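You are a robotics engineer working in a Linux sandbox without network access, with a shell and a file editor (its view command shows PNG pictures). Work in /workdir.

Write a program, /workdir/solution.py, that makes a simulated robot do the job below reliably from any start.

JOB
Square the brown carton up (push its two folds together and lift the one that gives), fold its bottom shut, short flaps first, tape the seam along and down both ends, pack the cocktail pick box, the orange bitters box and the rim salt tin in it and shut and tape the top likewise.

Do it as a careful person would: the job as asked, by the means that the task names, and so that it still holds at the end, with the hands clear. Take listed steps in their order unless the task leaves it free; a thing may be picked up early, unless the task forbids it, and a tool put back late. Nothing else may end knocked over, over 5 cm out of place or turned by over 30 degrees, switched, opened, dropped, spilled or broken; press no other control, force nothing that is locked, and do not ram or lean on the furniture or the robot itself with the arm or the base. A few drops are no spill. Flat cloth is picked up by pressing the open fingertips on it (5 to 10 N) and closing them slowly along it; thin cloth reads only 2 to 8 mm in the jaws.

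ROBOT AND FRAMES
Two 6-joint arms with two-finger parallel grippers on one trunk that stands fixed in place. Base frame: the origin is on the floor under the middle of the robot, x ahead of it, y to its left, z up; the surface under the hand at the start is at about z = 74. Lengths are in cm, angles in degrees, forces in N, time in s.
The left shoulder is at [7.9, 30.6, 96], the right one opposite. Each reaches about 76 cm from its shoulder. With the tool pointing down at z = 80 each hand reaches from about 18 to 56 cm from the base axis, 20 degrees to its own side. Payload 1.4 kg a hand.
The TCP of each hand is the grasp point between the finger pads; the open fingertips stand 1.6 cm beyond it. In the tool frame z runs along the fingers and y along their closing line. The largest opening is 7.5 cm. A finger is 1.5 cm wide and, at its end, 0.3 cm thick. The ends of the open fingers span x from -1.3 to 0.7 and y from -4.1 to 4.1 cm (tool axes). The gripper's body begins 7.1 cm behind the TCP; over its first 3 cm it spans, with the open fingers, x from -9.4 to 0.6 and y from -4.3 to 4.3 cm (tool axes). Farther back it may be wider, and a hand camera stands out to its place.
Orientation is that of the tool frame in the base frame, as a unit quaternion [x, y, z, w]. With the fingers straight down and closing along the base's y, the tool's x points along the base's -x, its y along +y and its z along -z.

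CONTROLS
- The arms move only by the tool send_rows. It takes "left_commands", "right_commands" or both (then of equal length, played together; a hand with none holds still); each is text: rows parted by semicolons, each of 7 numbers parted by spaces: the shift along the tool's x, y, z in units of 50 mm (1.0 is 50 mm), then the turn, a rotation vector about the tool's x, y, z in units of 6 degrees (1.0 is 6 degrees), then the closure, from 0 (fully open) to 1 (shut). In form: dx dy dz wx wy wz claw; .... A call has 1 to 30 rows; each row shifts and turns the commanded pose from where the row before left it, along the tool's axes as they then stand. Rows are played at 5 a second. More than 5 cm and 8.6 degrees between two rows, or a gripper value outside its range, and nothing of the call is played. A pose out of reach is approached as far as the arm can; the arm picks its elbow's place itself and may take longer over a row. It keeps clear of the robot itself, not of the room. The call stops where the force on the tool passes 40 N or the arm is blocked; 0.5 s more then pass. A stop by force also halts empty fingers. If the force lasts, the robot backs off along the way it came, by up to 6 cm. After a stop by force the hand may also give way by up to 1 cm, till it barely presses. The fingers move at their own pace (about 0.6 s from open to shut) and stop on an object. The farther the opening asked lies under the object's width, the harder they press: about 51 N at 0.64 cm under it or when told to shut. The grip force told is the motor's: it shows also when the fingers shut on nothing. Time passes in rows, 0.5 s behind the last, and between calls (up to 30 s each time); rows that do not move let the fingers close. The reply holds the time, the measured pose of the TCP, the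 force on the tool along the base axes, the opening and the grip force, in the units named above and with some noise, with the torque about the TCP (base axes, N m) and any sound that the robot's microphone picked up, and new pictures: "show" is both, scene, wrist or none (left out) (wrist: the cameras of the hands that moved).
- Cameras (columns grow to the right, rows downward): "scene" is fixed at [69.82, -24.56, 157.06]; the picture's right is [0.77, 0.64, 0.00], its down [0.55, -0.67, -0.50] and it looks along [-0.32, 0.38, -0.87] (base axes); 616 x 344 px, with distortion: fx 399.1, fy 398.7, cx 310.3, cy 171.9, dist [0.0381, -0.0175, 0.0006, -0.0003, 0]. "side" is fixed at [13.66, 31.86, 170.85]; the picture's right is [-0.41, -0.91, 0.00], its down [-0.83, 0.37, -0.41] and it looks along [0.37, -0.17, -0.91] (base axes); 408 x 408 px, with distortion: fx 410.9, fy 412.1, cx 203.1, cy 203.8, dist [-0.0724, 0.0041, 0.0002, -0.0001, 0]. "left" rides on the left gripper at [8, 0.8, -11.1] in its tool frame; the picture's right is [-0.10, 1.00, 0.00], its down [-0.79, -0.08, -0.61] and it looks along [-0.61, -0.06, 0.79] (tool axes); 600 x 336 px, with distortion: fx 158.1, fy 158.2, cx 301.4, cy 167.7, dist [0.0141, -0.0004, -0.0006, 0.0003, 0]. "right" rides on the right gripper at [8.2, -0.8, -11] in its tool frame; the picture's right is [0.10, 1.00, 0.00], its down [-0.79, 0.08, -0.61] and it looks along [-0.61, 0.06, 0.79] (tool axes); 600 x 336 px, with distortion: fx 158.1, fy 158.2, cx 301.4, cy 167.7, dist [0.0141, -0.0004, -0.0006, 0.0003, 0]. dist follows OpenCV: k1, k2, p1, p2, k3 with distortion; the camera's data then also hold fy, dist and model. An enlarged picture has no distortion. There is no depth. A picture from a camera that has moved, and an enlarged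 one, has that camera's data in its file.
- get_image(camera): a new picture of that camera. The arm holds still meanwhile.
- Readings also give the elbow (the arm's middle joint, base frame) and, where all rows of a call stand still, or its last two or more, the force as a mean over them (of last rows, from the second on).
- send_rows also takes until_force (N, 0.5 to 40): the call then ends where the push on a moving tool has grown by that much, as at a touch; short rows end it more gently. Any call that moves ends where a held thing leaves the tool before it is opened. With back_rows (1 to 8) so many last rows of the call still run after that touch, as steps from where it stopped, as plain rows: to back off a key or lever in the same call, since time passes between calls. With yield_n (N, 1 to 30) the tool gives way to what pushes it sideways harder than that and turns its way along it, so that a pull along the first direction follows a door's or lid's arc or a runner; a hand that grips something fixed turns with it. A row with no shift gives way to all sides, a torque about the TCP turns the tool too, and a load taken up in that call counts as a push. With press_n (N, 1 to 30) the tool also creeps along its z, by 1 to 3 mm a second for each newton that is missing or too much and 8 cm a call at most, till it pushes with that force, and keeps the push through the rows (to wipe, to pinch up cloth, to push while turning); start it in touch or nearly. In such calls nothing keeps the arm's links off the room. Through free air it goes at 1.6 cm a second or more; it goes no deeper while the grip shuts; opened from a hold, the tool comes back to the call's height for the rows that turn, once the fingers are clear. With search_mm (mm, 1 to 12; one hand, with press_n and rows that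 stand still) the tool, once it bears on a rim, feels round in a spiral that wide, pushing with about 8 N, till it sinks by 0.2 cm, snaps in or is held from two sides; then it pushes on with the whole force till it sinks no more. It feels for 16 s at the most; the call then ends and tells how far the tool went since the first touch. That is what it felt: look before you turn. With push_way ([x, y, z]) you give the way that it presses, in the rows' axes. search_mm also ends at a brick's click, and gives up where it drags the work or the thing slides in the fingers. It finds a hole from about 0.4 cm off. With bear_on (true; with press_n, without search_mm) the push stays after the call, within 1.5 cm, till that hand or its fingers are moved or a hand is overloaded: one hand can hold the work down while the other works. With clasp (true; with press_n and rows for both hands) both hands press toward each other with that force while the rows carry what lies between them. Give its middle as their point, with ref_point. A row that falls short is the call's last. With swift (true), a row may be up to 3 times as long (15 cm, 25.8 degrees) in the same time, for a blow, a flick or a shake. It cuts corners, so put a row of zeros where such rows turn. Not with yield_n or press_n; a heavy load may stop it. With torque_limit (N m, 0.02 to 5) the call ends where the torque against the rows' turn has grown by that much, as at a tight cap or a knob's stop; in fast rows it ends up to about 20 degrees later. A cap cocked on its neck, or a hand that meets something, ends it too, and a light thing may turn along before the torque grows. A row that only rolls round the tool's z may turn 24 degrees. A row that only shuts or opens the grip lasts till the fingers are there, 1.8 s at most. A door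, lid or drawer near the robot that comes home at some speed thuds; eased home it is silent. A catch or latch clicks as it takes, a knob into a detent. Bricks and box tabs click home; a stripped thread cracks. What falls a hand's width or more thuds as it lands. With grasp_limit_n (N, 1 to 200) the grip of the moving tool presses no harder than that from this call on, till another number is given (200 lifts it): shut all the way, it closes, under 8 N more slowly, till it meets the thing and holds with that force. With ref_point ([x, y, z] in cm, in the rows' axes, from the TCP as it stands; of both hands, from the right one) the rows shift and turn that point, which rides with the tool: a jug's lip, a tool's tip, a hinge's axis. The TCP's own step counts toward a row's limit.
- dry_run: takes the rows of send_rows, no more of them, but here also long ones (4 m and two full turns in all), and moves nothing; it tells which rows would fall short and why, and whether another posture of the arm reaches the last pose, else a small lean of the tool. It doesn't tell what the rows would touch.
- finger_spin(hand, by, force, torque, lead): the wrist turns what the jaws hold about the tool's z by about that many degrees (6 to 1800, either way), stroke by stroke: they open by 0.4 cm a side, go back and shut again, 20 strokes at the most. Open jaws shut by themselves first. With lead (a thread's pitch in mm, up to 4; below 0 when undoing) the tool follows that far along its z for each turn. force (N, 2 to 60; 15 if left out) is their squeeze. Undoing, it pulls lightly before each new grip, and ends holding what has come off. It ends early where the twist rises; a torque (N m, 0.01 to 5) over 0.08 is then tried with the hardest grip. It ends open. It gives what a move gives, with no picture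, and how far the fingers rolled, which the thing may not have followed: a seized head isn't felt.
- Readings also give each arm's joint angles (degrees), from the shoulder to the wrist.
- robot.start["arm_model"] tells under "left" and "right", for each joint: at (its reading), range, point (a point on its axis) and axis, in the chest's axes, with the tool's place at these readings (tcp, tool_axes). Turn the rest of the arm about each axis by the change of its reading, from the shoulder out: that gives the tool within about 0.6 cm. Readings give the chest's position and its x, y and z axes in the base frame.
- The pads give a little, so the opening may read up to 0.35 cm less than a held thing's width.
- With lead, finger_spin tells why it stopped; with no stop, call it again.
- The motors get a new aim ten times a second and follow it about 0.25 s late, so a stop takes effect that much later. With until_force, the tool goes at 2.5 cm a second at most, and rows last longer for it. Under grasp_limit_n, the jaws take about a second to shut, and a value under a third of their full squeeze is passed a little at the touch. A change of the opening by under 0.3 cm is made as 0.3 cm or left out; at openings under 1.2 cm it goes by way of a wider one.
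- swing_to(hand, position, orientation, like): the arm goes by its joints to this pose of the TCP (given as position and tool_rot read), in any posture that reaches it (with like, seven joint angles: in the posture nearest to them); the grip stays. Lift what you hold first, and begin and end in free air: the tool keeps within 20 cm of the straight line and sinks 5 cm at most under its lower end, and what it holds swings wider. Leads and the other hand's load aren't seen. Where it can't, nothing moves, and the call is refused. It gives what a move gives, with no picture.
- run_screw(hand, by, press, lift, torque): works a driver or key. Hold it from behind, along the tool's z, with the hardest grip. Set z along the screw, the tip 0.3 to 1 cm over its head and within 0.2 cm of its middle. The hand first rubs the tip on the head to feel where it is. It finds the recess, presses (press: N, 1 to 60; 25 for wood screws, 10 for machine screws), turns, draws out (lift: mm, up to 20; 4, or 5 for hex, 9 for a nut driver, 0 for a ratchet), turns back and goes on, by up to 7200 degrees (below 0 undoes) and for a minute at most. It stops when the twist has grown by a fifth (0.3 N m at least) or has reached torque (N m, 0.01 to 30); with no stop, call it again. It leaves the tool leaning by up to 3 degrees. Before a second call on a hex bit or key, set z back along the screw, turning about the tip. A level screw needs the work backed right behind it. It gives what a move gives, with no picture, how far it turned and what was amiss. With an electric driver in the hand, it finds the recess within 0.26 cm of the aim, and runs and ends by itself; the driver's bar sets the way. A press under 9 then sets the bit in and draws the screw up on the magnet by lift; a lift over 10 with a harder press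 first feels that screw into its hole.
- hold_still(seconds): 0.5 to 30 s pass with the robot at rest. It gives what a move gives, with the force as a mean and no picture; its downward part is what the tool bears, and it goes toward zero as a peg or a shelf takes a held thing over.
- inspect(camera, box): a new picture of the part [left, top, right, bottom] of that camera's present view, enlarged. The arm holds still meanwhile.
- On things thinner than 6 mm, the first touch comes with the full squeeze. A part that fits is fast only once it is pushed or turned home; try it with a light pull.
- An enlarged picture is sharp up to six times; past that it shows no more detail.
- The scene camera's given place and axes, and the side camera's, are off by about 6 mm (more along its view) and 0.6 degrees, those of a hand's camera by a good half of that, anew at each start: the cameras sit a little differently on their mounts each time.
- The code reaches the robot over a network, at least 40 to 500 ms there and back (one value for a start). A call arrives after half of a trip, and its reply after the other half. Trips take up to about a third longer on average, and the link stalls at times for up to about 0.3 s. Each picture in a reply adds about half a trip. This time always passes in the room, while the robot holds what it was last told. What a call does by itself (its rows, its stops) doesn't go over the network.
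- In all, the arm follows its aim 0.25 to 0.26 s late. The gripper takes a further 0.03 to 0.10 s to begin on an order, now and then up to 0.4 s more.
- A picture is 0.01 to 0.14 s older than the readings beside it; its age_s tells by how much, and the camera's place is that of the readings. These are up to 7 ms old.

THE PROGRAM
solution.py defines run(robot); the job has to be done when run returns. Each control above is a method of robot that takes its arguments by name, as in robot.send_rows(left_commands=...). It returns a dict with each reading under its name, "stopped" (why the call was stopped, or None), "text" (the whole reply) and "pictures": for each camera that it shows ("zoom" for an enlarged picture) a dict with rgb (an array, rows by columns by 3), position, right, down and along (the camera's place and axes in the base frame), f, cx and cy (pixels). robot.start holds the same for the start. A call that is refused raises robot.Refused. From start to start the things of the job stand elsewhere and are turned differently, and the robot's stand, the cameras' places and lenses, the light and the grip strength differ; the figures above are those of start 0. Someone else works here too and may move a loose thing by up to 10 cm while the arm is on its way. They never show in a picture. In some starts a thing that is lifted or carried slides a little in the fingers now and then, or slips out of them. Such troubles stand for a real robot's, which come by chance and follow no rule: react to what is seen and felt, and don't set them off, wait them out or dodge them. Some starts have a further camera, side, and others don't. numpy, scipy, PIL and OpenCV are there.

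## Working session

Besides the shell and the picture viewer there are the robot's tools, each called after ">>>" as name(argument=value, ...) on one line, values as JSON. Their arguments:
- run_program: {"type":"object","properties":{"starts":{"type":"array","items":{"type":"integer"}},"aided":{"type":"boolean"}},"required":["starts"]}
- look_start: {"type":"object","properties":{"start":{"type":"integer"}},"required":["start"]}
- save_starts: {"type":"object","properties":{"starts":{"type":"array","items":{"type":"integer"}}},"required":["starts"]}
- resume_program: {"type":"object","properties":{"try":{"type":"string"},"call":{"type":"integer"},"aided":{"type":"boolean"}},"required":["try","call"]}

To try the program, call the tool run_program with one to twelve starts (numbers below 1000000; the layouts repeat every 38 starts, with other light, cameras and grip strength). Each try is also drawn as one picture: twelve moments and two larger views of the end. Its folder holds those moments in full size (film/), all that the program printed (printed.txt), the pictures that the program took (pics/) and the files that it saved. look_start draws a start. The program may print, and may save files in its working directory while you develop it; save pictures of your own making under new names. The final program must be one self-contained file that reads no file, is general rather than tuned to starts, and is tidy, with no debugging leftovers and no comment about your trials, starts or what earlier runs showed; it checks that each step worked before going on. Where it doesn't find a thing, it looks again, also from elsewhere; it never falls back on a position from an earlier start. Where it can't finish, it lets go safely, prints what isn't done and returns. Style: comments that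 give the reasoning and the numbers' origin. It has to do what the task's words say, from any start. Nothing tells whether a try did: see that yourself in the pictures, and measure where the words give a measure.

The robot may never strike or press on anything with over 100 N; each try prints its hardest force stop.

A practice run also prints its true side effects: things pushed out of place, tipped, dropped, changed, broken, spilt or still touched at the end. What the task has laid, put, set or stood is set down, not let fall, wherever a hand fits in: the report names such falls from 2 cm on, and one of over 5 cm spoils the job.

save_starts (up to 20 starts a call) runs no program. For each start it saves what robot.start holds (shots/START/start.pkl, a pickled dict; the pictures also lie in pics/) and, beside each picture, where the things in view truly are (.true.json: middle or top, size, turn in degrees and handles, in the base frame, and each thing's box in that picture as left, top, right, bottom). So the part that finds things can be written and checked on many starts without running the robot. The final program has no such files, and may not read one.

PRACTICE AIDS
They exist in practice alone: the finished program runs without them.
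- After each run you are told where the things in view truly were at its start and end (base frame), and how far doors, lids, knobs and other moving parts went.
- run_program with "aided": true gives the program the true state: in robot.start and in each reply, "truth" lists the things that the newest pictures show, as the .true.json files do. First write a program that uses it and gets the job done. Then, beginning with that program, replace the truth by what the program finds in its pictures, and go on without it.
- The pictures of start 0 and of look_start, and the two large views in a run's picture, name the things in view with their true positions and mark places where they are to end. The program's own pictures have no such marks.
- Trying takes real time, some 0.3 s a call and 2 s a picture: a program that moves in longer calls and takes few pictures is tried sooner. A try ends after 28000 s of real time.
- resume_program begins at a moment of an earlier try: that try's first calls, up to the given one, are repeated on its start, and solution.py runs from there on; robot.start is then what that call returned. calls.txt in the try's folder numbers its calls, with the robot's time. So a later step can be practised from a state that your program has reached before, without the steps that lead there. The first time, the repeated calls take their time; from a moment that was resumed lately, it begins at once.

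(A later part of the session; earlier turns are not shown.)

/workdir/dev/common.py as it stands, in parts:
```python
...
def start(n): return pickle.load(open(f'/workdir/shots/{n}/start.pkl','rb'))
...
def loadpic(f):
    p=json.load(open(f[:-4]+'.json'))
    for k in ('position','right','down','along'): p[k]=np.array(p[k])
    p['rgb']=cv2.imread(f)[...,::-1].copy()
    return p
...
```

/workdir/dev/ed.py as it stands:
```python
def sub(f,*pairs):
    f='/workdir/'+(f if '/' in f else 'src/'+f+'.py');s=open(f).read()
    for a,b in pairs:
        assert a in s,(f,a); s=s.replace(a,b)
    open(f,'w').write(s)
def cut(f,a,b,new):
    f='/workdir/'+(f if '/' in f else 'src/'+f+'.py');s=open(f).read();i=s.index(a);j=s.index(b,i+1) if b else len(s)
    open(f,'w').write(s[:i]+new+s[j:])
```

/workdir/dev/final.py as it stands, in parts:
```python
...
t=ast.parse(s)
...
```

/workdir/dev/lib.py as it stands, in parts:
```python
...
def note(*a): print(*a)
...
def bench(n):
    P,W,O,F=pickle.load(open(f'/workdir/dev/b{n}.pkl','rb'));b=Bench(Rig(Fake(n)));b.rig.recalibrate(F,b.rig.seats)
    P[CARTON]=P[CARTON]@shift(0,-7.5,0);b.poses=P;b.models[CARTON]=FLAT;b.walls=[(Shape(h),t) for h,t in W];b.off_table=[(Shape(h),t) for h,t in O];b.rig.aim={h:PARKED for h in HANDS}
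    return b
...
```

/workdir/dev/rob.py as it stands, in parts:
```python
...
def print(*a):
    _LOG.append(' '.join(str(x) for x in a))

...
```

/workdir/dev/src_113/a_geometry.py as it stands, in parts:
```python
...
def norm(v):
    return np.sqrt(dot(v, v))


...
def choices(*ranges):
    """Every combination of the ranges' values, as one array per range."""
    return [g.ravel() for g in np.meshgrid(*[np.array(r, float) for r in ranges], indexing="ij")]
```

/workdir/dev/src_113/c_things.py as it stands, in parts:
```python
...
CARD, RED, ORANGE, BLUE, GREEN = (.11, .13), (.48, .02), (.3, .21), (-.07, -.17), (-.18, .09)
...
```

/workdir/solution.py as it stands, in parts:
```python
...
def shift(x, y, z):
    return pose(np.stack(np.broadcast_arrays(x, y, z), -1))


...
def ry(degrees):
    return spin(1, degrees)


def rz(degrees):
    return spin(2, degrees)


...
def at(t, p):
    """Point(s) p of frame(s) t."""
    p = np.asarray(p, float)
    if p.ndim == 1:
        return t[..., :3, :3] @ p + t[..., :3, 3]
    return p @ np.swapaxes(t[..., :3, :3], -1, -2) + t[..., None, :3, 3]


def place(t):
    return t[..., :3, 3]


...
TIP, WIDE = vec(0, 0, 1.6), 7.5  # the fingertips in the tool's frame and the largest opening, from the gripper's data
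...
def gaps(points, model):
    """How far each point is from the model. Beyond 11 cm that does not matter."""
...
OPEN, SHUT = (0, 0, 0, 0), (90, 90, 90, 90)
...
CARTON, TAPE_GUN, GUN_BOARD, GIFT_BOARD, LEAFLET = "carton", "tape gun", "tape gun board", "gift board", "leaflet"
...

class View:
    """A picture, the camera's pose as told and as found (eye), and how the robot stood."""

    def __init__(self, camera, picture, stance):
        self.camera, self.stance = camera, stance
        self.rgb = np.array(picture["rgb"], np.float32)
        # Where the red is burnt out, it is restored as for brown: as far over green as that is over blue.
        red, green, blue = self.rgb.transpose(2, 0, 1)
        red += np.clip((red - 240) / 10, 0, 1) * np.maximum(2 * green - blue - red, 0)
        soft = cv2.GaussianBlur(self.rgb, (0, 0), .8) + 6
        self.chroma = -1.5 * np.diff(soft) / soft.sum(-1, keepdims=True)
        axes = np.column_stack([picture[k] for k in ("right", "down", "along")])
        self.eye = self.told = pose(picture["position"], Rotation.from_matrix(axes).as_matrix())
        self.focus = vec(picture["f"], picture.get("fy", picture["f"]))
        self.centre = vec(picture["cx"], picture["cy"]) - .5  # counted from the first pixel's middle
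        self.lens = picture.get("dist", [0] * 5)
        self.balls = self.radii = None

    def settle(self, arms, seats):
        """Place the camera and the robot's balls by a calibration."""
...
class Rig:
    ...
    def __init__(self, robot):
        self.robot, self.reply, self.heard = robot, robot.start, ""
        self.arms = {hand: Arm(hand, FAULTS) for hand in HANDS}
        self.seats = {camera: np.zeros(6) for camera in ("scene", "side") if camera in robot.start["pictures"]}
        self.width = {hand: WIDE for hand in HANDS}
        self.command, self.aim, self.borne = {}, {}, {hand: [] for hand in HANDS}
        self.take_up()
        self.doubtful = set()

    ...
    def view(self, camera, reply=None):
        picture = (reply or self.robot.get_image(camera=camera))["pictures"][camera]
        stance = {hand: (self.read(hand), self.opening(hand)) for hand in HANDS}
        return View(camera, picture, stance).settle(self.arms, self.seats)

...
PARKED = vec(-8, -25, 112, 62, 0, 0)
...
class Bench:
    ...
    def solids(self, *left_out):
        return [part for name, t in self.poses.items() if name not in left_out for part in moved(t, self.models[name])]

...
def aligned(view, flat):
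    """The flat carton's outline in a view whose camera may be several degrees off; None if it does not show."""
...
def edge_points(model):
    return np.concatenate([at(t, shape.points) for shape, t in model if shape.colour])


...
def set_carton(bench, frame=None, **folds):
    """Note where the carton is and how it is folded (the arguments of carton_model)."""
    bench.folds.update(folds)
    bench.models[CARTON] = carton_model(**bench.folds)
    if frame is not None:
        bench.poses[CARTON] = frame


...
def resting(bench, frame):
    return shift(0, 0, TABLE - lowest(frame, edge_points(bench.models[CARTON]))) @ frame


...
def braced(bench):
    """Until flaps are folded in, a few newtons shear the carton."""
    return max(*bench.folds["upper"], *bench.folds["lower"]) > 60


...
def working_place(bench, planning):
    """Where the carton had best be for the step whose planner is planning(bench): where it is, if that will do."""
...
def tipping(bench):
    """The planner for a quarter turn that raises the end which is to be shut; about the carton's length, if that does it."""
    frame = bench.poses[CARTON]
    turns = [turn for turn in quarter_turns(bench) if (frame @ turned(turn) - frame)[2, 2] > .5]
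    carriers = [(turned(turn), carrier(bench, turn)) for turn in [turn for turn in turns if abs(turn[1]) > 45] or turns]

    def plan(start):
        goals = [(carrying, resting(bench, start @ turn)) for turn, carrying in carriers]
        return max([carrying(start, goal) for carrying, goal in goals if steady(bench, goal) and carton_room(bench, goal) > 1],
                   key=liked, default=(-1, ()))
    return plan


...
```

View /workdir/view/a.png

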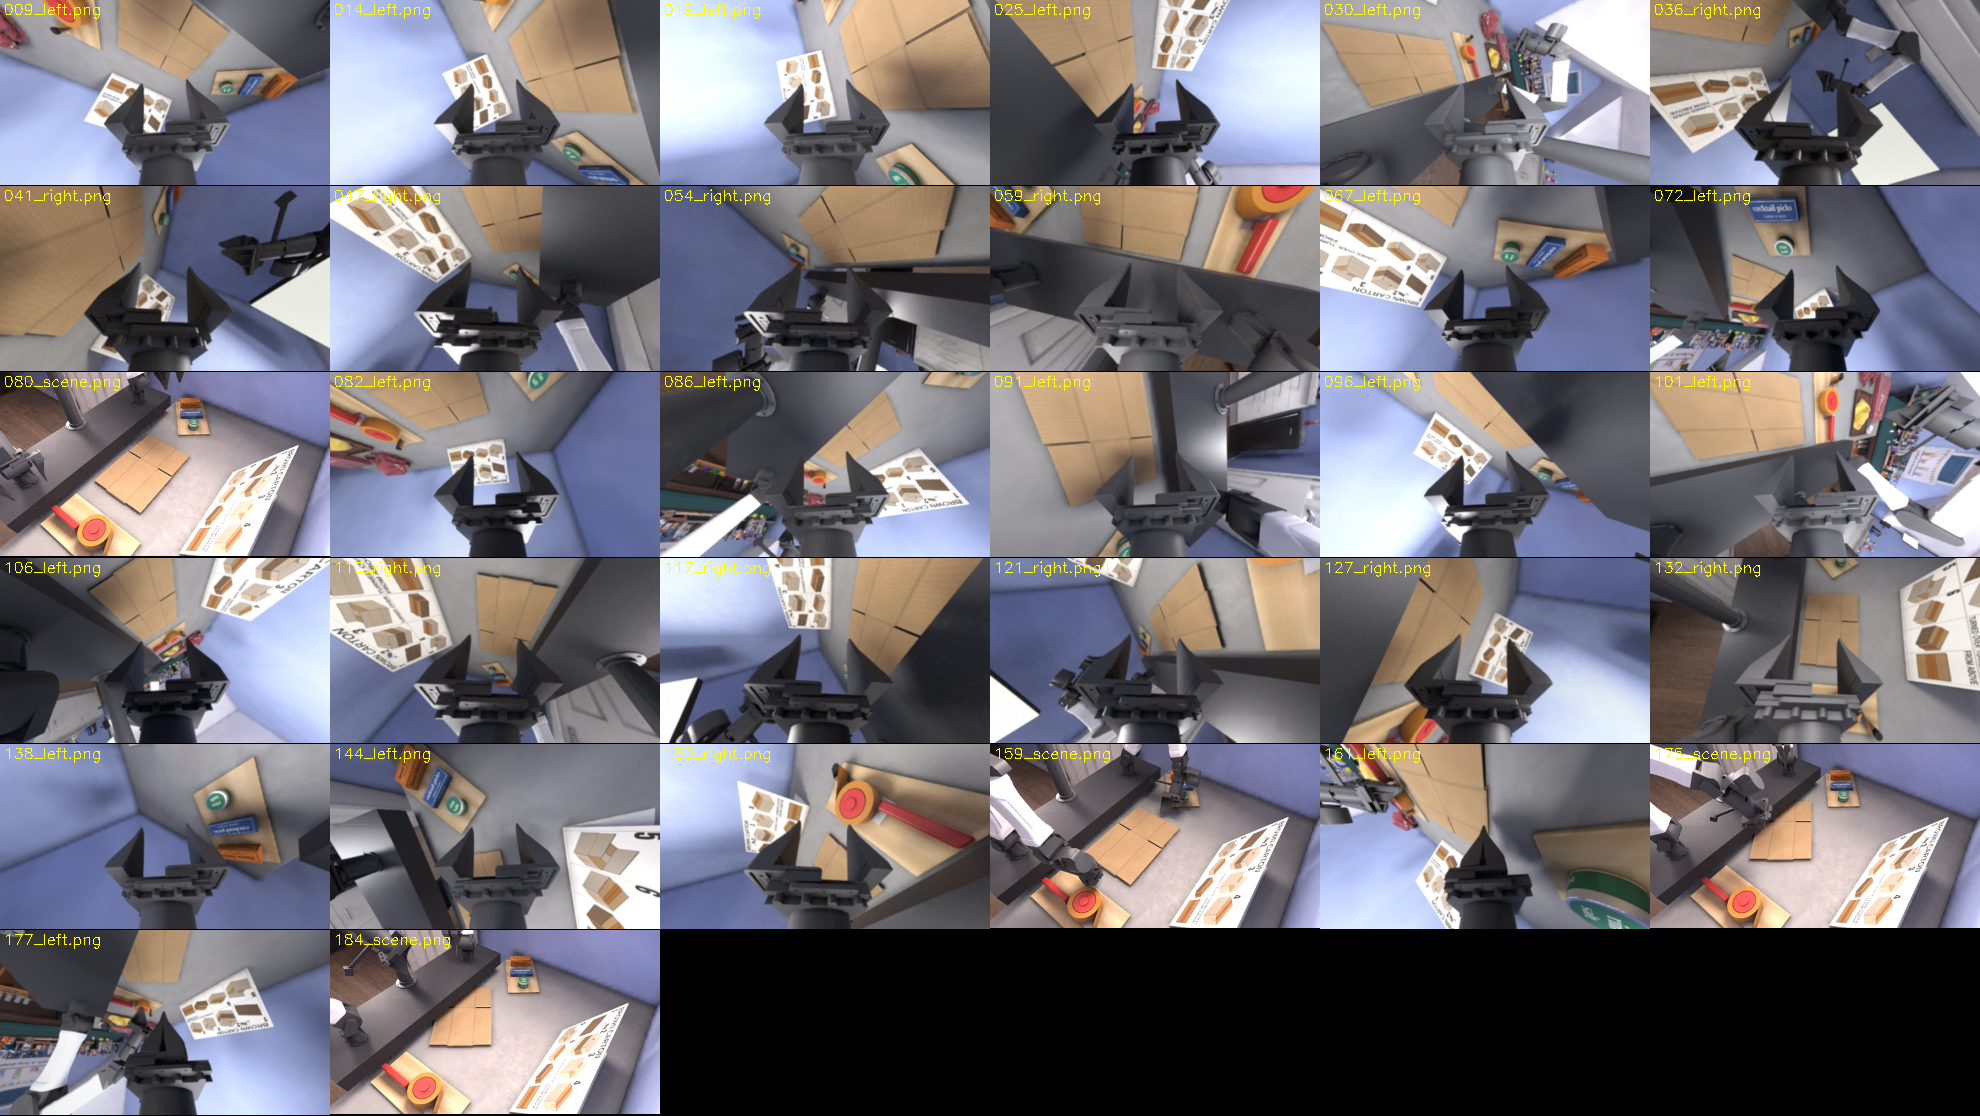

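```bash
cd /workdir/dev; sed -n '74,80p;152,185p' ../runs/113_start748/calls.txt | cut -c1-200 | tr '\n' '|'; echo; cat ../src/g_bench.py; cat > t121.py <<'E'
from lib import *
import glob
def chroma_of(rgb):
    soft=cv2.GaussianBlur(rgb,(0,0),.8)+6
    return -1.5*np.diff(soft)/soft.sum(-1,keepdims=True)
def white_balance(rgb):
    rgb=np.float32(rgb)
    lit=(rgb.max(-1)<235)&(rgb.min(-1)>40)
    colours,chroma=rgb[lit][::7],chroma_of(rgb)[lit][::7]
    casts=np.transpose(choices(np.arange(-.04,.085,.01),np.arange(-.04,.065,.01)))
    grey=max((norm(chroma-cast)<.02 for cast in casts),key=np.sum)
    return colours[grey].mean()/colours[grey].mean(0)
np.set_printoptions(precision=2)
for d in sorted(glob.glob('/workdir/runs/11[13]_*')):
    o=[]
    for h in ('scene','side','left','right'):
        if not os.path.exists(d+f'/pics/000_{h}.png'): continue
        rgb=np.float32(cv2.imread(d+f'/pics/000_{h}.png')[...,::-1]);g=white_balance(rgb)
        F=sorted(glob.glob(d+f'/pics/*_{h}.png'))[1 if h[0]=='s' else 3];rgb=np.float32(cv2.imread(F)[...,::-1])
        c0=chroma_of(rgb);c=chroma_of(rgb*g);m=norm(c-CARD)<.06
        o.append('%s %s>%s'%(np.int32(g*100),np.int32(np.median(c0[m],0)*1000),np.int32(np.median(c[m],0)*1000)))
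    print(d[-3:],' | '.join(o))
E
timeout 25 python3 t121.py
```

```text
74 169.4 s send_rows|75 169.8 s get_image|76 175.9 s send_rows|77 176.3 s get_image|78 180.2 s send_rows|79 180.5 s get_image|80 183.9 s send_rows|152 369.2 s get_image|153 369.7 s get_image|154 370.2 s get_image|155 398.5 s send_rows|156 399.7 s send_rows|157 402.6 s send_rows|158 404.1 s send_rows|159 404.4 s get_image|160 404.9 s get_image|161 405.4 s get_image|162 406.0 s get_image|163 419.7 s send_rows|164 422.4 s send_rows|165 423.7 s send_rows|166 424.0 s get_image|167 424.5 s get_image|168 425.0 s get_image|169 425.5 s get_image|170 439.8 s send_rows|171 442.5 s send_rows|172 443.7 s send_rows|173 444.1 s get_image|174 444.6 s get_image|175 445.2 s get_image|176 445.7 s get_image|177 460.9 s send_rows|178 463.5 s send_rows|179 463.9 s get_image|180 464.4 s get_image|181 464.9 s get_image|182 465.5 s get_image|183 480.1 s send_rows|184 482.7 s send_rows|185 484.0 s send_rows|


# ---------------------------------------------------------------- the workbench

# Drawn back over their shoulders, the arms hide little of the table.
PARKED = vec(-8, -25, 112, 62, 0, 0)
# The room that a ball likes to have: little at a fingertip, whose place is known best.
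ROOM = np.concatenate([np.full((PART_OF < 4).sum(), 2.), np.clip(.3 + .1 * norm(HAND[:, :3] - TIP), 0, 1.5)])
GUARDED = RADII + .7 * (PART_OF < 5)  # the robot stops its links well short of the other arm's
STEPS = np.s_
ENOUGH = .2  # the least share of the room and the leeway it likes with which a move is made
FAIR = .45  # with this share, no better place for the work is looked for


def aligned_to(x, z):
    """The turn that takes a tool's x and z to these directions."""
    return pose(r=np.column_stack([x, np.cross(z, x), z]))


DOWN = aligned_to(-EX, -EZ)


def any_way(tilts):
    """Turns of the tool, with its axis so far from straight down."""
    toward, tilt, roll = choices(range(0, 360, 30), tilts, range(0, 360, 30))
    return rz(toward) @ ry(tilt) @ rz(roll) @ DOWN


def table_of(steps):
    """A list over steps of poses over options, as one table [option, step]."""
    return np.stack(np.broadcast_arrays(*steps), -3).reshape(-1, len(steps), 4, 4)


class Stroke:
    """The ways in which a hand might do its part of a step, in the frame of the thing it works on.

    tools[option, step] are the hand's poses, and for each step there is the thing's model, the
    jaws' opening and the force that the point touch exerts. So many balls of each finger as
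    touching says may meet the thing and the table. liking ranks options that all have room.
    grasps numbers the options by how the hand holds the thing, and lines by the line in which it
    pushes, which two hands must share. With slack, the hand may come that much nearer.
    """

    def __init__(self, tools, scenes, widths=0., forces=(0, 0, 0), touch=TIP, touching=2, liking=0., cargo=NOTHING,
                 grasps=0, lines=0, slack=0.):
        options, steps = tools.shape[:2]
        self.widths, self.forces = np.zeros(steps) + widths, np.zeros((steps, 3)) + forces
        self.scenes, self.touch, self.cargo, self.slack = scenes, touch, cargo, slack
        self.shy = np.ones(len(RADII) + len(cargo), bool)
        self.shy[len(RADII):] = False
        for finger in (6, 7):
            self.shy[np.flatnonzero(PART_OF == finger)[:touching]] = False
        mine = np.flatnonzero(PART_OF >= 4)
        merit = np.ones(options)
        for step in np.random.default_rng(0).permutation(steps):
            left = merit > ENOUGH
            room = gaps(at(tools[left, step], hand_balls(self.widths[step])), scenes[step]) - HAND[:, 3] + slack
            through = room.min(1) < -.8  # more than the balls stand out from the real finger
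            merit[left] = np.minimum(merit[left], (room / ROOM[mine])[:, self.shy[mine]].min(1)) * ~through
        keep = merit > ENOUGH
        self.tools, self.merit, self.liking = tools[keep], merit[keep], (np.zeros(options) + liking)[keep]
        self.grasps, self.lines = (np.zeros(options, int) + grasps)[keep], (np.zeros(options) + lines)[keep]


class Plan:
    """One option of a stroke, for one arm, with the thing in the given frame (or frames, step by step)."""

    def __init__(self, hand, stroke, option, frames, merit, liking, balls):
        self.hand, self.stroke, self.tools, self.merit = hand, stroke, stroke.tools[option], merit
        self.frames, self.grasp, self.line = np.broadcast_to(frames, self.tools.shape), stroke.grasps[option], stroke.lines[option]
        self.liking, self.balls, self.radii = liking, balls, np.append(GUARDED, stroke.cargo[:, 3])
        self.extra_force = np.zeros(3)

    def forces(self):
        return (self.frames[:, :3, :3] @ self.stroke.forces[..., None])[..., 0] + self.extra_force


def liked(result):
    merit, plans = result
    return merit + sum(plan.liking for plan in plans)


def best_pair(plans, others):
    """The best two plans, for different hands, that can be played together, and their merit."""
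    if len(plans) > len(others):
        merit, pair = best_pair(others, plans)
        return merit, pair[::-1]
    best = -1, -1, ()
    if plans:
        balls = np.array([other.balls for other in others], np.float32)
        merits, likings, lines = np.array([(other.merit, other.liking, other.line) for other in others]).T
        for plan in plans:
            merit, liking = np.minimum(plan.merit, merits) * (lines == plan.line), plan.liking + likings
            needed = np.maximum(ENOUGH, best[0] + .02 - liking)
            for step, mine in enumerate(plan.balls):
                if (hopeful := merit > needed).any():
                    apart = gap_between(mine, plan.radii, balls[hopeful, step], others[0].radii)
                    merit[hopeful] = np.minimum(merit[hopeful], (apart - 1) / 2.5)
            score = np.where(merit > needed, merit + liking, -1)
            if score.max() > best[0]:
                best = score.max(), merit[score.argmax()], (plan, others[score.argmax()])
    return best[1:]


class Bench:
    """What stands where, and how the hands move among it."""

    def __init__(self, rig):
        self.rig, self.random = rig, np.random.default_rng(0)
        self.poses, self.models, self.walls, self.off_table = {}, dict(MODELS), [], []
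        self.cargo, self.held, self.packed = {hand: NOTHING for hand in HANDS}, {}, {}
        self.folds, self.side, self.homes = dict(opening=2, upper=OPEN, lower=OPEN), 1, {}
        self.snags = []  # how a hand was turned to its work when that failed; such turns are liked less

    def solids(self, *left_out):
        return [part for name, t in self.poses.items() if name not in left_out for part in moved(t, self.models[name])]

    def body(self, hand):
        return Body(self.rig.arms[hand], self.rig.opening(hand), self.cargo[hand])

    def plans(self, hand, stroke, frames, things=(CARTON,), most=120):
        """The stroke's options that the arm can follow, best first. The things are those it works with."""
        arm = self.rig.arms[hand]
        frames = np.broadcast_to(frames, stroke.tools.shape[1:])
        some = np.unique(np.linspace(0, len(frames) - 1, 6).round().astype(int))
        options = np.arange(len(stroke.tools))
        liking = stroke.liking - sum(.15 * (norm(stroke.tools[:, 0, :3, :3] - snag).max(1) < .3) for snag in self.snags)
        for step in some[[0, -1]]:
            options = options[arm.leeway(arm.joints(frames[step] @ stroke.tools[options, step])) > 8 * ENOUGH]
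        q = arm.joints(frames @ stroke.tools[options])
        merit = np.minimum(stroke.merit[options], arm.leeway(q).min(1) / 8)
        merit[(np.abs(np.diff(q, axis=1)) > 40).any((1, 2))] = 0
        picks = np.argsort(-merit - liking[options] - .3 * (options * .618 % 1))  # mixed, so as not to be all alike
        picks = picks[merit[picks] > ENOUGH][:most]
        if not len(picks):
            return []
        q, options = q[picks], options[picks]
        body = Body(arm, stroke.widths[some], stroke.cargo)
        balls = body.balls(q[:, some])
        room = gaps(balls, self.solids(*things) + self.walls + CEILING)
        room[..., stroke.shy] = np.minimum(room, balls[..., 2] - TABLE)[..., stroke.shy]
        for i in {0, len(some) // 2, len(some) - 1}:
            thing, links = moved(frames[some[i]], stroke.scenes[some[i]]), body.part < 4
            slack = 3 * stroke.slack  # the links' balls are coarser than the hand's
            room[:, i, links] = np.minimum(room[:, i, links], gaps(balls[:, i, links], thing) + slack)
        room = (room - body.radii) / np.append(ROOM, np.ones(len(stroke.cargo)))
        merit = np.minimum.reduce([merit[picks], room[..., body.part > 0].min((1, 2)), own_gap(body, balls).min(1) / 2.5])
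        if stroke.forces.any():  # the robot judges the postures that it is told, not those that it takes
            led = q + arm.torques(q, [(6, stroke.touch, (frames[:, :3, :3] @ stroke.forces[..., None])[..., 0])]) * (SOFTNESS + arm.flex)
            told = Body(Arm(hand), stroke.widths[some], stroke.cargo).balls(led[:, some] - arm.misreading(q[:, some]))
            bare, hardest = Body(Arm(hand)), norm(stroke.forces).argmax()
            merit = np.minimum.reduce([merit, (arm.leeway(led).min(1) + 3) / 8,
                                       own_gap(bare, bare.balls(led[:, hardest] - arm.misreading(q[:, hardest]))) / 2])
            told[..., len(RADII):, :] = told[..., :1, :]  # of what the hand holds, it knows nothing
            balls = np.hstack([balls, told])
        return [Plan(hand, stroke, options[i], frames, merit[i], liking[options[i]], balls[i])
                for i in np.argsort(-merit - liking[options]) if merit[i] > ENOUGH]

    def room(self, hand):
        """The function that tells how far the arm keeps, in a posture, from the room, from itself and from the other arm."""
        body, other = self.body(hand), self.body(OTHER[hand])
        there, solids = other.balls(self.rig.aim[OTHER[hand]]), self.solids() + self.walls + TABLE_TOP + CEILING

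        def room(q):
            balls = body.balls(q)
            return np.stack([(gaps(balls, solids) - body.radii)[..., body.part > 0].min(-1), own_gap(body, balls) + 1,
                             gap_between(balls, body.radii, there, other.radii)], -1)
        return room

    def go(self, hand, goal, speed=22.):
        if np.abs(goal - self.rig.aim[hand]).max() < .05:
            return
        for wanted in (3, 2, 1.5):
            if path := route(self.rig.aim[hand], goal, self.room(hand), wanted, self.random):
                break
        else:
            raise Trouble(f"the {hand} arm finds no free way")
        self.rig.move({hand: np.repeat(path[1:], 2, 0)}, speed)  # a row's pause at each bend
        self.rig.mend_command(hand)

    def grip(self, widths, **options):
        widths = {hand: width for hand, width in widths.items() if abs(width - self.rig.width[hand]) > .01}
        if widths:
            self.rig.move({hand: [self.rig.aim[hand]] for hand in widths}, widths=widths, rest=4, **options)

    def postures(self, plan):
        return self.rig.arms[plan.hand].joints(plan.frames @ plan.tools)

    def lag(self, plan, step):
        """The way from the hand's working point to where the plan has it at that step."""
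        return at(plan.frames[step] @ plan.tools[step], plan.stroke.touch) - at(self.rig.tool(plan.hand), plan.stroke.touch)

    def stand_by(self, hand, plan=None):
        """Draw the arm back, out of the plan's way, with its camera toward the carton as far as may be."""
        toward = angle(*(place(self.poses[CARTON]) - MOUNT[hand])[1::-1])
        lean, turn = choices((0, 25, 45), np.arange(0, 130, 10) * (1 if hand == LEFT else -1))
        q = PARKED + np.outer(toward - PARKED[0] + turn, (1, 0, 0, 0, 0, 0)) + np.outer(lean, (0, 1, -.5, 0, 0, 0))
        q = q[self.rig.arms[hand].leeway(q) > 5]
        body, room = self.body(hand), self.room(hand)(q).min(1)
        if plan:
            room = np.minimum(room, gap_between(body.balls(q)[:, None], body.radii, plan.balls, plan.radii).min(1) / 2)
        self.go(hand, q[np.minimum(room, 3.5).argmax()])

    def draw_back(self):
        for hand in 2 * HANDS:  # either may be in the other's way
            with contextlib.suppress(Trouble):
                self.stand_by(hand)

    def back_out(self, hands):
        """Withdraw the hands along their fingers; together, or one would shove what is between them."""
        paths = {}
        for hand in hands:
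            arm, body = self.rig.arms[hand], self.body(hand)
            q = arm.joints(self.rig.tool(hand) @ shift(0, 0, -np.arange(9.)))
            free = np.cumprod((arm.leeway(q[1:]) > 0) & (own_gap(body, body.balls(q[1:])) > 0))
            paths[hand] = q[np.cumsum(free)]
        with contextlib.suppress(Blocked):
            self.grip({hand: 5 for hand in hands if hand not in self.held and .2 < self.rig.width[hand] < 5})
            self.rig.move(paths, 5)

    def snagged(self, plans):
        self.snags += [plan.tools[0, :3, :3] for plan in plans]

    @contextlib.contextmanager
    def attempt(self, plans):
        """For moves whose outcome is looked at afterward: if one is cut short, the hands draw back."""
        try:
            yield
        except Blocked as reason:
            note('BLOCKED', reason, ctruth())
            self.snagged(plans)
            self.back_out([plan.hand for plan in plans])
            self.draw_back()

    def clear_way(self, plan):
        other = self.body(OTHER[plan.hand])
        if gap_between(plan.balls, plan.radii, other.balls(self.rig.aim[other.arm.hand]), other.radii).min() < 5:
            self.stand_by(other.arm.hand, plan)

    def ready(self, *plans):
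        """Bring the hands to the beginnings of their plans, and an idle hand out of the way."""
        self.grip({plan.hand: plan.stroke.widths[0] for plan in plans if plan.stroke.widths[0] < self.rig.width[plan.hand]})
        self.clear_way(plans[0])
        for plan in plans:
            self.go(plan.hand, self.postures(plan)[0])
        self.grip({plan.hand: plan.stroke.widths[0] for plan in plans})

    def play(self, plans, part=STEPS[1:], speed=5., **options):
        """Play that part of the plans' steps."""
        self.rig.move({plan.hand: self.postures(plan)[part] for plan in plans}, speed,
                      {plan.hand: [(plan.stroke.touch, plan.forces()[part])] for plan in plans},
                      {plan.hand: plan.stroke.widths[part] for plan in plans}, **options)

    def follow(self, plans, part):
        """Play the steps one by one against an unknown resistance. The wrists give 1 cm to about 2.5 N.

        Returns how far a hand was off its way at the most.
        """
        plans, most = [copy.copy(plan) for plan in plans], 0
        for step in np.arange(len(plans[0].tools))[part]:
            self.play(plans, [step], rest=0)
            note('follow', step, *[vec(norm(self.lag(plan, step)), norm(plan.extra_force)) for plan in plans], ctruth())
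            for plan in plans:
                lag = self.lag(plan, step)
                plan.extra_force, most = plan.extra_force + 2 * lag, max(most, norm(lag))
                if norm(plan.extra_force) > 14:
                    raise Blocked(f"the {plan.hand} hand is held back")
        return most
600 [ 95 100 103] [126 127]>[ 94 119] | [ 96 101 102] [122 126]>[ 96 125] | [ 95 101 103] [134 130]>[ 97 125] | [ 96 100 103] [113 130]>[ 94 119]
603 [ 96 100 103] [120 134]>[ 96 123] | [ 97  99 102] [109 131]>[100 119] | [ 98 100 101] [110 131]>[100 129] | [ 99 100 100] [105 128]>[ 99 126]
606 [102 101  96] [104 131]>[106 153] | [104  99  96] [ 77 111]>[101 124] | [100 101  98] [103 117]>[ 99 130] | [ 98 100 101] [106 127]>[ 97 122]
609 [101  99  98] [ 86 110]>[ 93 114] | [104 100  95] [ 78 108]>[102 127] | [102 100  96] [ 85 118]>[100 130] | [103  99  97] [ 76 106]>[ 96 116]
612 [ 93 100 106] [137 135]>[ 93 118] | [ 94 101 104] [140 141]>[ 97 133] | [ 93 100 106] [142 145]>[104 126] | [ 97 100 101] [114 130]>[ 98 127]
615 [101 101  96] [ 96 102]>[ 96 122] | [101 101  96] [95 97]>[ 96 120] | [101 102  96] [ 99 102]>[ 96 123] | [ 98 101 100] [120 115]>[103 121]
618 [103 101  95] [85 82]>[ 96 107] | [ 99 100  99] [105 121]>[ 99 125] | [ 99 100  99] [ 98 110]>[ 93 118] | [101 100  98] [ 94 109]>[ 97 119]
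621 [ 97 100 101] [110 106]>[ 98 101] | [ 97 100 102] [110 133]>[ 97 126] | [ 97 100 102] [112 130]>[ 97 121] | [100  99 100] [ 92 128]>[ 97 123]
624 [ 94 100 105] [129 140]>[ 98 122] | [ 93 100 106] [144 108]>[100  91] | [102 101  96] [110 134]>[117 154] | [ 98  99 101] [104 131]>[ 99 123]
627 [ 99 100  99] [101 121]>[ 99 125] | [102  99  98] [ 83 114]>[ 97 119] | [100 100  99] [ 97 114]>[101 116] | [102 100  97] [ 86 109]>[ 97 117]
630 [ 97  99 103] [109 138]>[ 99 125] | [ 94 100 105] [124 134]>[ 92 117] | [ 97 100 102] [110 127]>[ 92 119] | [ 96  99 103] [117 131]>[ 97 118]
633 [ 93 101 105] [143 120]>[ 97 110] | [ 98 102  98] [118 115]>[ 98 131] | [ 99  99 100] [ 98 125]>[ 99 122] | [ 91 101 108] [151 146]>[ 96 125]
724 [ 90 101 109] [164 126]>[ 98 101] | [ 97  99 103] [113 138]>[ 96 126] | [100  99 100] [101 125]>[103 123] | [ 98  99 102] [104 141]>[ 97 126]
727 [ 93  99 107] [126 145]>[ 90 118] | [ 94 100 105] [129 143]>[ 97 126] | [ 95  98 106] [121 159]>[ 99 131] | [ 93  99 108] [138 149]>[ 97 121]
730 [ 99 100  99] [100 115]>[ 93 118] | [ 98 100 101] [110 122]>[ 97 118] | [ 99 100 100] [ 91 116]>[ 89 115] | [ 99 100 100] [101 119]>[ 96 120]
733 [ 98  99 101] [105 130]>[ 97 125] | [ 99  99 100] [102 127]>[ 97 123] | [ 98 100 101] [110 130]>[ 97 126] | [ 96  99 103] [113 136]>[ 96 124]
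736 [ 98 100 101] [109 112]>[ 97 107] | [100 101  98] [ 97 107]>[ 96 119] | [ 96 100 103] [117 126]>[ 93 116] | [101  99  98] [ 83 112]>[ 94 116]
739 [101  98  99] [ 82 133]>[ 95 128] | [ 98 100 101] [116 136]>[106 133] | [101  98  99] [ 88 127]>[100 123] | [100  99 100] [ 94 134]>[101 129]
742 [ 92 100 108] [147 152]>[ 99 129] | [ 93 101 106] [150 152]>[103 139] | [ 87 102 113] [191 158]>[ 99 132] | [ 90 101 109] [161 152]>[ 96 127]
745 [ 93 101 105] [140 142]>[ 97 127] | [ 96 100 103] [125 140]>[ 99 132] | [ 96 101 101] [137 139]>[106 143] | [ 94 100 105] [131 146]>[ 97 128]
748 [ 95 103 101] [138 114]>[ 94 124] | [103 102  94] [96 86]>[100 120] | [102 102  95] [ 99 106]>[100 132] | [ 99 100 100] [108 120]>[ 98 124]
751 [ 98 100 101] [101 114]>[ 89 113] | [ 96 100 102] [123 136]>[ 99 130] | [ 98 100 101] [115 132]>[102 129] | [100  99 100] [ 94 123]>[ 95 120]
754 [ 97  99 102] [117 114]>[103 104] | [ 98  99 102] [107 142]>[ 99 132] | [ 96  99 104] [121 130]>[105 113] | [ 96  99 104] [114 141]>[ 95 123]
757 [ 99 101  99] [110 117]>[100 124] | [100 100  99] [109 118]>[109 123] | [ 93 100 106] [138 130]>[ 98 113] | [ 97 100 101] [114 111]>[ 96 108]
```

```bash
cd /workdir/dev; cat > e_tmp.py <<'E'
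from ed import *
sub('d_seeing',('''class View:
''','''def chroma_of(rgb):
    """How far red is over green, and green over blue, whatever the brightness."""
    soft = cv2.GaussianBlur(rgb, (0, 0), .8) + 6
    return -1.5 * np.diff(soft) / soft.sum(-1, keepdims=True)


def white_balance(rgb):
    """The gains that undo a camera's colour cast. The commonest faint tint is that of the grey table and robot."""
    rgb = np.array(rgb, np.float32)
    lit = (rgb.max(-1) < 235) & (rgb.min(-1) > 40)  # neither burnt out nor lost in the grain
    colours, chroma = rgb[lit][::7], chroma_of(rgb)[lit][::7]
    casts = np.transpose(choices(np.arange(-.04, .085, .01), np.arange(-.04, .065, .01)))  # short of the walls' blue and the card's brown
    grey = colours[max((norm(chroma - cast) < .02 for cast in casts), key=np.sum)].sum(0) + 1
    return grey.mean() / grey * (1.02, 1, .985)  # the things' colours are given for slightly warm light


class View:
'''),('picture, stance):','picture, stance, gains=1.):'),
('''        red += np.clip((red - 240) / 10, 0, 1) * np.maximum(2 * green - blue - red, 0)
        soft = cv2.GaussianBlur(self.rgb, (0, 0), .8) + 6
        self.chroma = -1.5 * np.diff(soft) / soft.sum(-1, keepdims=True)
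''','''        burnt = np.clip((red - 240) / 10, 0, 1)
        self.rgb *= np.float32(gains)
        red += burnt * np.maximum(2 * green - blue - red, 0)
        self.chroma = chroma_of(self.rgb)
'''))
sub('f_rig',('''        self.width = {hand: WIDE''','''        self.gains = {camera: white_balance(picture["rgb"]) for camera, picture in robot.start["pictures"].items()}
        self.width = {hand: WIDE'''),('View(camera, picture, stance)','View(camera, picture, stance, self.gains.get(camera, 1.))'))
sub('i_carton',('''    def plan(start):
        goals = [(carrying, resting(bench, start @ turn)) for turn, carrying in carriers]
        return max([carrying(start, goal) for''','''    gun = bench.solids(*set(bench.poses) - {TAPE_GUN}) if braced(bench) else []

    def tip(carrying, start, goal):
        """A shut carton rolls a few centimetres off its aim, and would stay propped on the gun's handle."""
        merit, plans = carrying(start, goal)
        return min(merit, .15 + gaps(at(goal, edge_points(bench.models[CARTON])[::5]), gun).min() / 12), plans

    def plan(start):
        goals = [(carrying, resting(bench, start @ turn)) for turn, carrying in carriers]
        return max([tip(carrying, start, goal) for'''),('''or turns]

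    gun =''','''or turns]
    gun ='''))
E
python3 e_tmp.py && python3 final.py; cat > t122.py <<'E'
from lib import *
import lib
st={h:(PARKED,0) for h in HANDS}
b=bench(20);F=b.poses[CARTON];R='/workdir/runs/113_start742/pics/'
print(b.rig.gains)
g=white_balance(loadpic(R+'000_left.png')['rgb'])
for gains in (1.,g):
    print([bool(aligned(View('scene',loadpic(R+f'{n}_left.png'),st,gains).settle(b.rig.arms,{'scene':np.zeros(6)}),F)) for n in '009 014 016 019 024 027'.split()],flush=True)
E
cat > t123.py <<'E'
from lib import *
b=bench(14);t=b.poses[TAPE_GUN];b.poses[TAPE_GUN]=shift(55,-23,t[2,3])@rz(-58)
for x,y in ((41,2),(39,5)):
    set_carton(b,shift(x,y,86.7)@rz(25),opening=90,upper=SHUT,lower=OPEN)
    set_carton(b,b.poses[CARTON]@ry(180),upper=OPEN,lower=SHUT)
    print(tipping(b)(b.poses[CARTON])[0],flush=True)
set_carton(b,shift(42,1,86.7)@rz(25)@ry(180));t0=time.time();print(place(working_place(b,tipping)),time.time()-t0)
E
(timeout 18 python3 t122.py > o1.txt 2>&1 &) ; timeout 18 python3 t123.py; cat o1.txt; grep -n "def turn_over" -A6 ../solution.py; grep -c "note(" ../solution.py; cp ../solution.py solution_114.py
```

```text
unused begin merit -> _, plans = planner(frame)
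unused reach_for merit -> _, plans = planner(t)
fixed except Trouble:
fixed except Blocked:
never used run
2727 lines; longer than 140: 0 max 141
-1
-1
position 0.34172183 0.7862539 (array([47.,  9.]), 115, 115)
[47.   9.  86.7] 3.076124906539917
{'scene': array([0.94, 1.  , 1.08]), 'right': array([0.94, 1.  , 1.09]), 'left': array([0.95, 1.01, 1.06]), 'side': array([0.95, 1.  , 1.07])}
[False, False, False, False, False, False]
[True, True, True, True, True, True]
2084:def turn_over(bench):
2085-    if bench.folds["lower"] == OPEN:
2086-        set_carton(bench, bench.poses[CARTON] @ ry(180), opening=180 - bench.folds["opening"], upper=OPEN, lower=SHUT)
2087-    stand_up(bench)
2088-
2089-
2090-# ---------------------------------------------------------------- taking up and setting down
0
```

>>> run_program(starts=[760,764,768,772,776,780,784,788,792,796])

```text
start 760: the simulator could not run this start; take another

start 764: the simulator could not run this start; take another

start 768: the simulator could not run this start; take another

start 772: the simulator could not run this start; take another

start 776: the simulator could not run this start; take another

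start 780: the simulator could not run this start; take another

start 784: the simulator could not run this start; take another

start 788: the simulator could not run this start; take another

start 792: the simulator could not run this start; take another

start 796: the simulator could not run this start; take another
```

```bash
cd /workdir; ls -d runs/11[4-9]* 2>/dev/null; df -h /workdir /tmp | cat; free -m; ps aux --sort=-%cpu | head -5 | cut -c1-160; python3 -c "import solution; print(solution.run)"
```

```text
Filesystem      Size  Used Avail Use% Mounted on
/dev/vda        252G  6.8G   75G   9% /
/dev/vda        252G  6.8G   75G   9% /
               total        used        free      shared  buff/cache   available
Mem:            3984         376        3420          13         435        3608
Swap:              0           0           0
USER       PID %CPU %MEM    VSZ   RSS TTY      STAT START   TIME COMMAND
root         1  0.5  0.3  66524 14256 ?        S<Ll 18:39   0:57 /process_api --firecracker-init --addr 0.0.0.0:2024 --max-ws-buffer-size 32768 --block-local-co
root       407  0.5  0.0      0     0 ?        I    18:39   0:55 [kdamond.0]
root      4749  0.0  0.0      0     0 ?        I    20:48   0:01 [kworker/1:2-cgroup_pidlist_destroy]
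<function run at 0x7f72fb7711c0>
```

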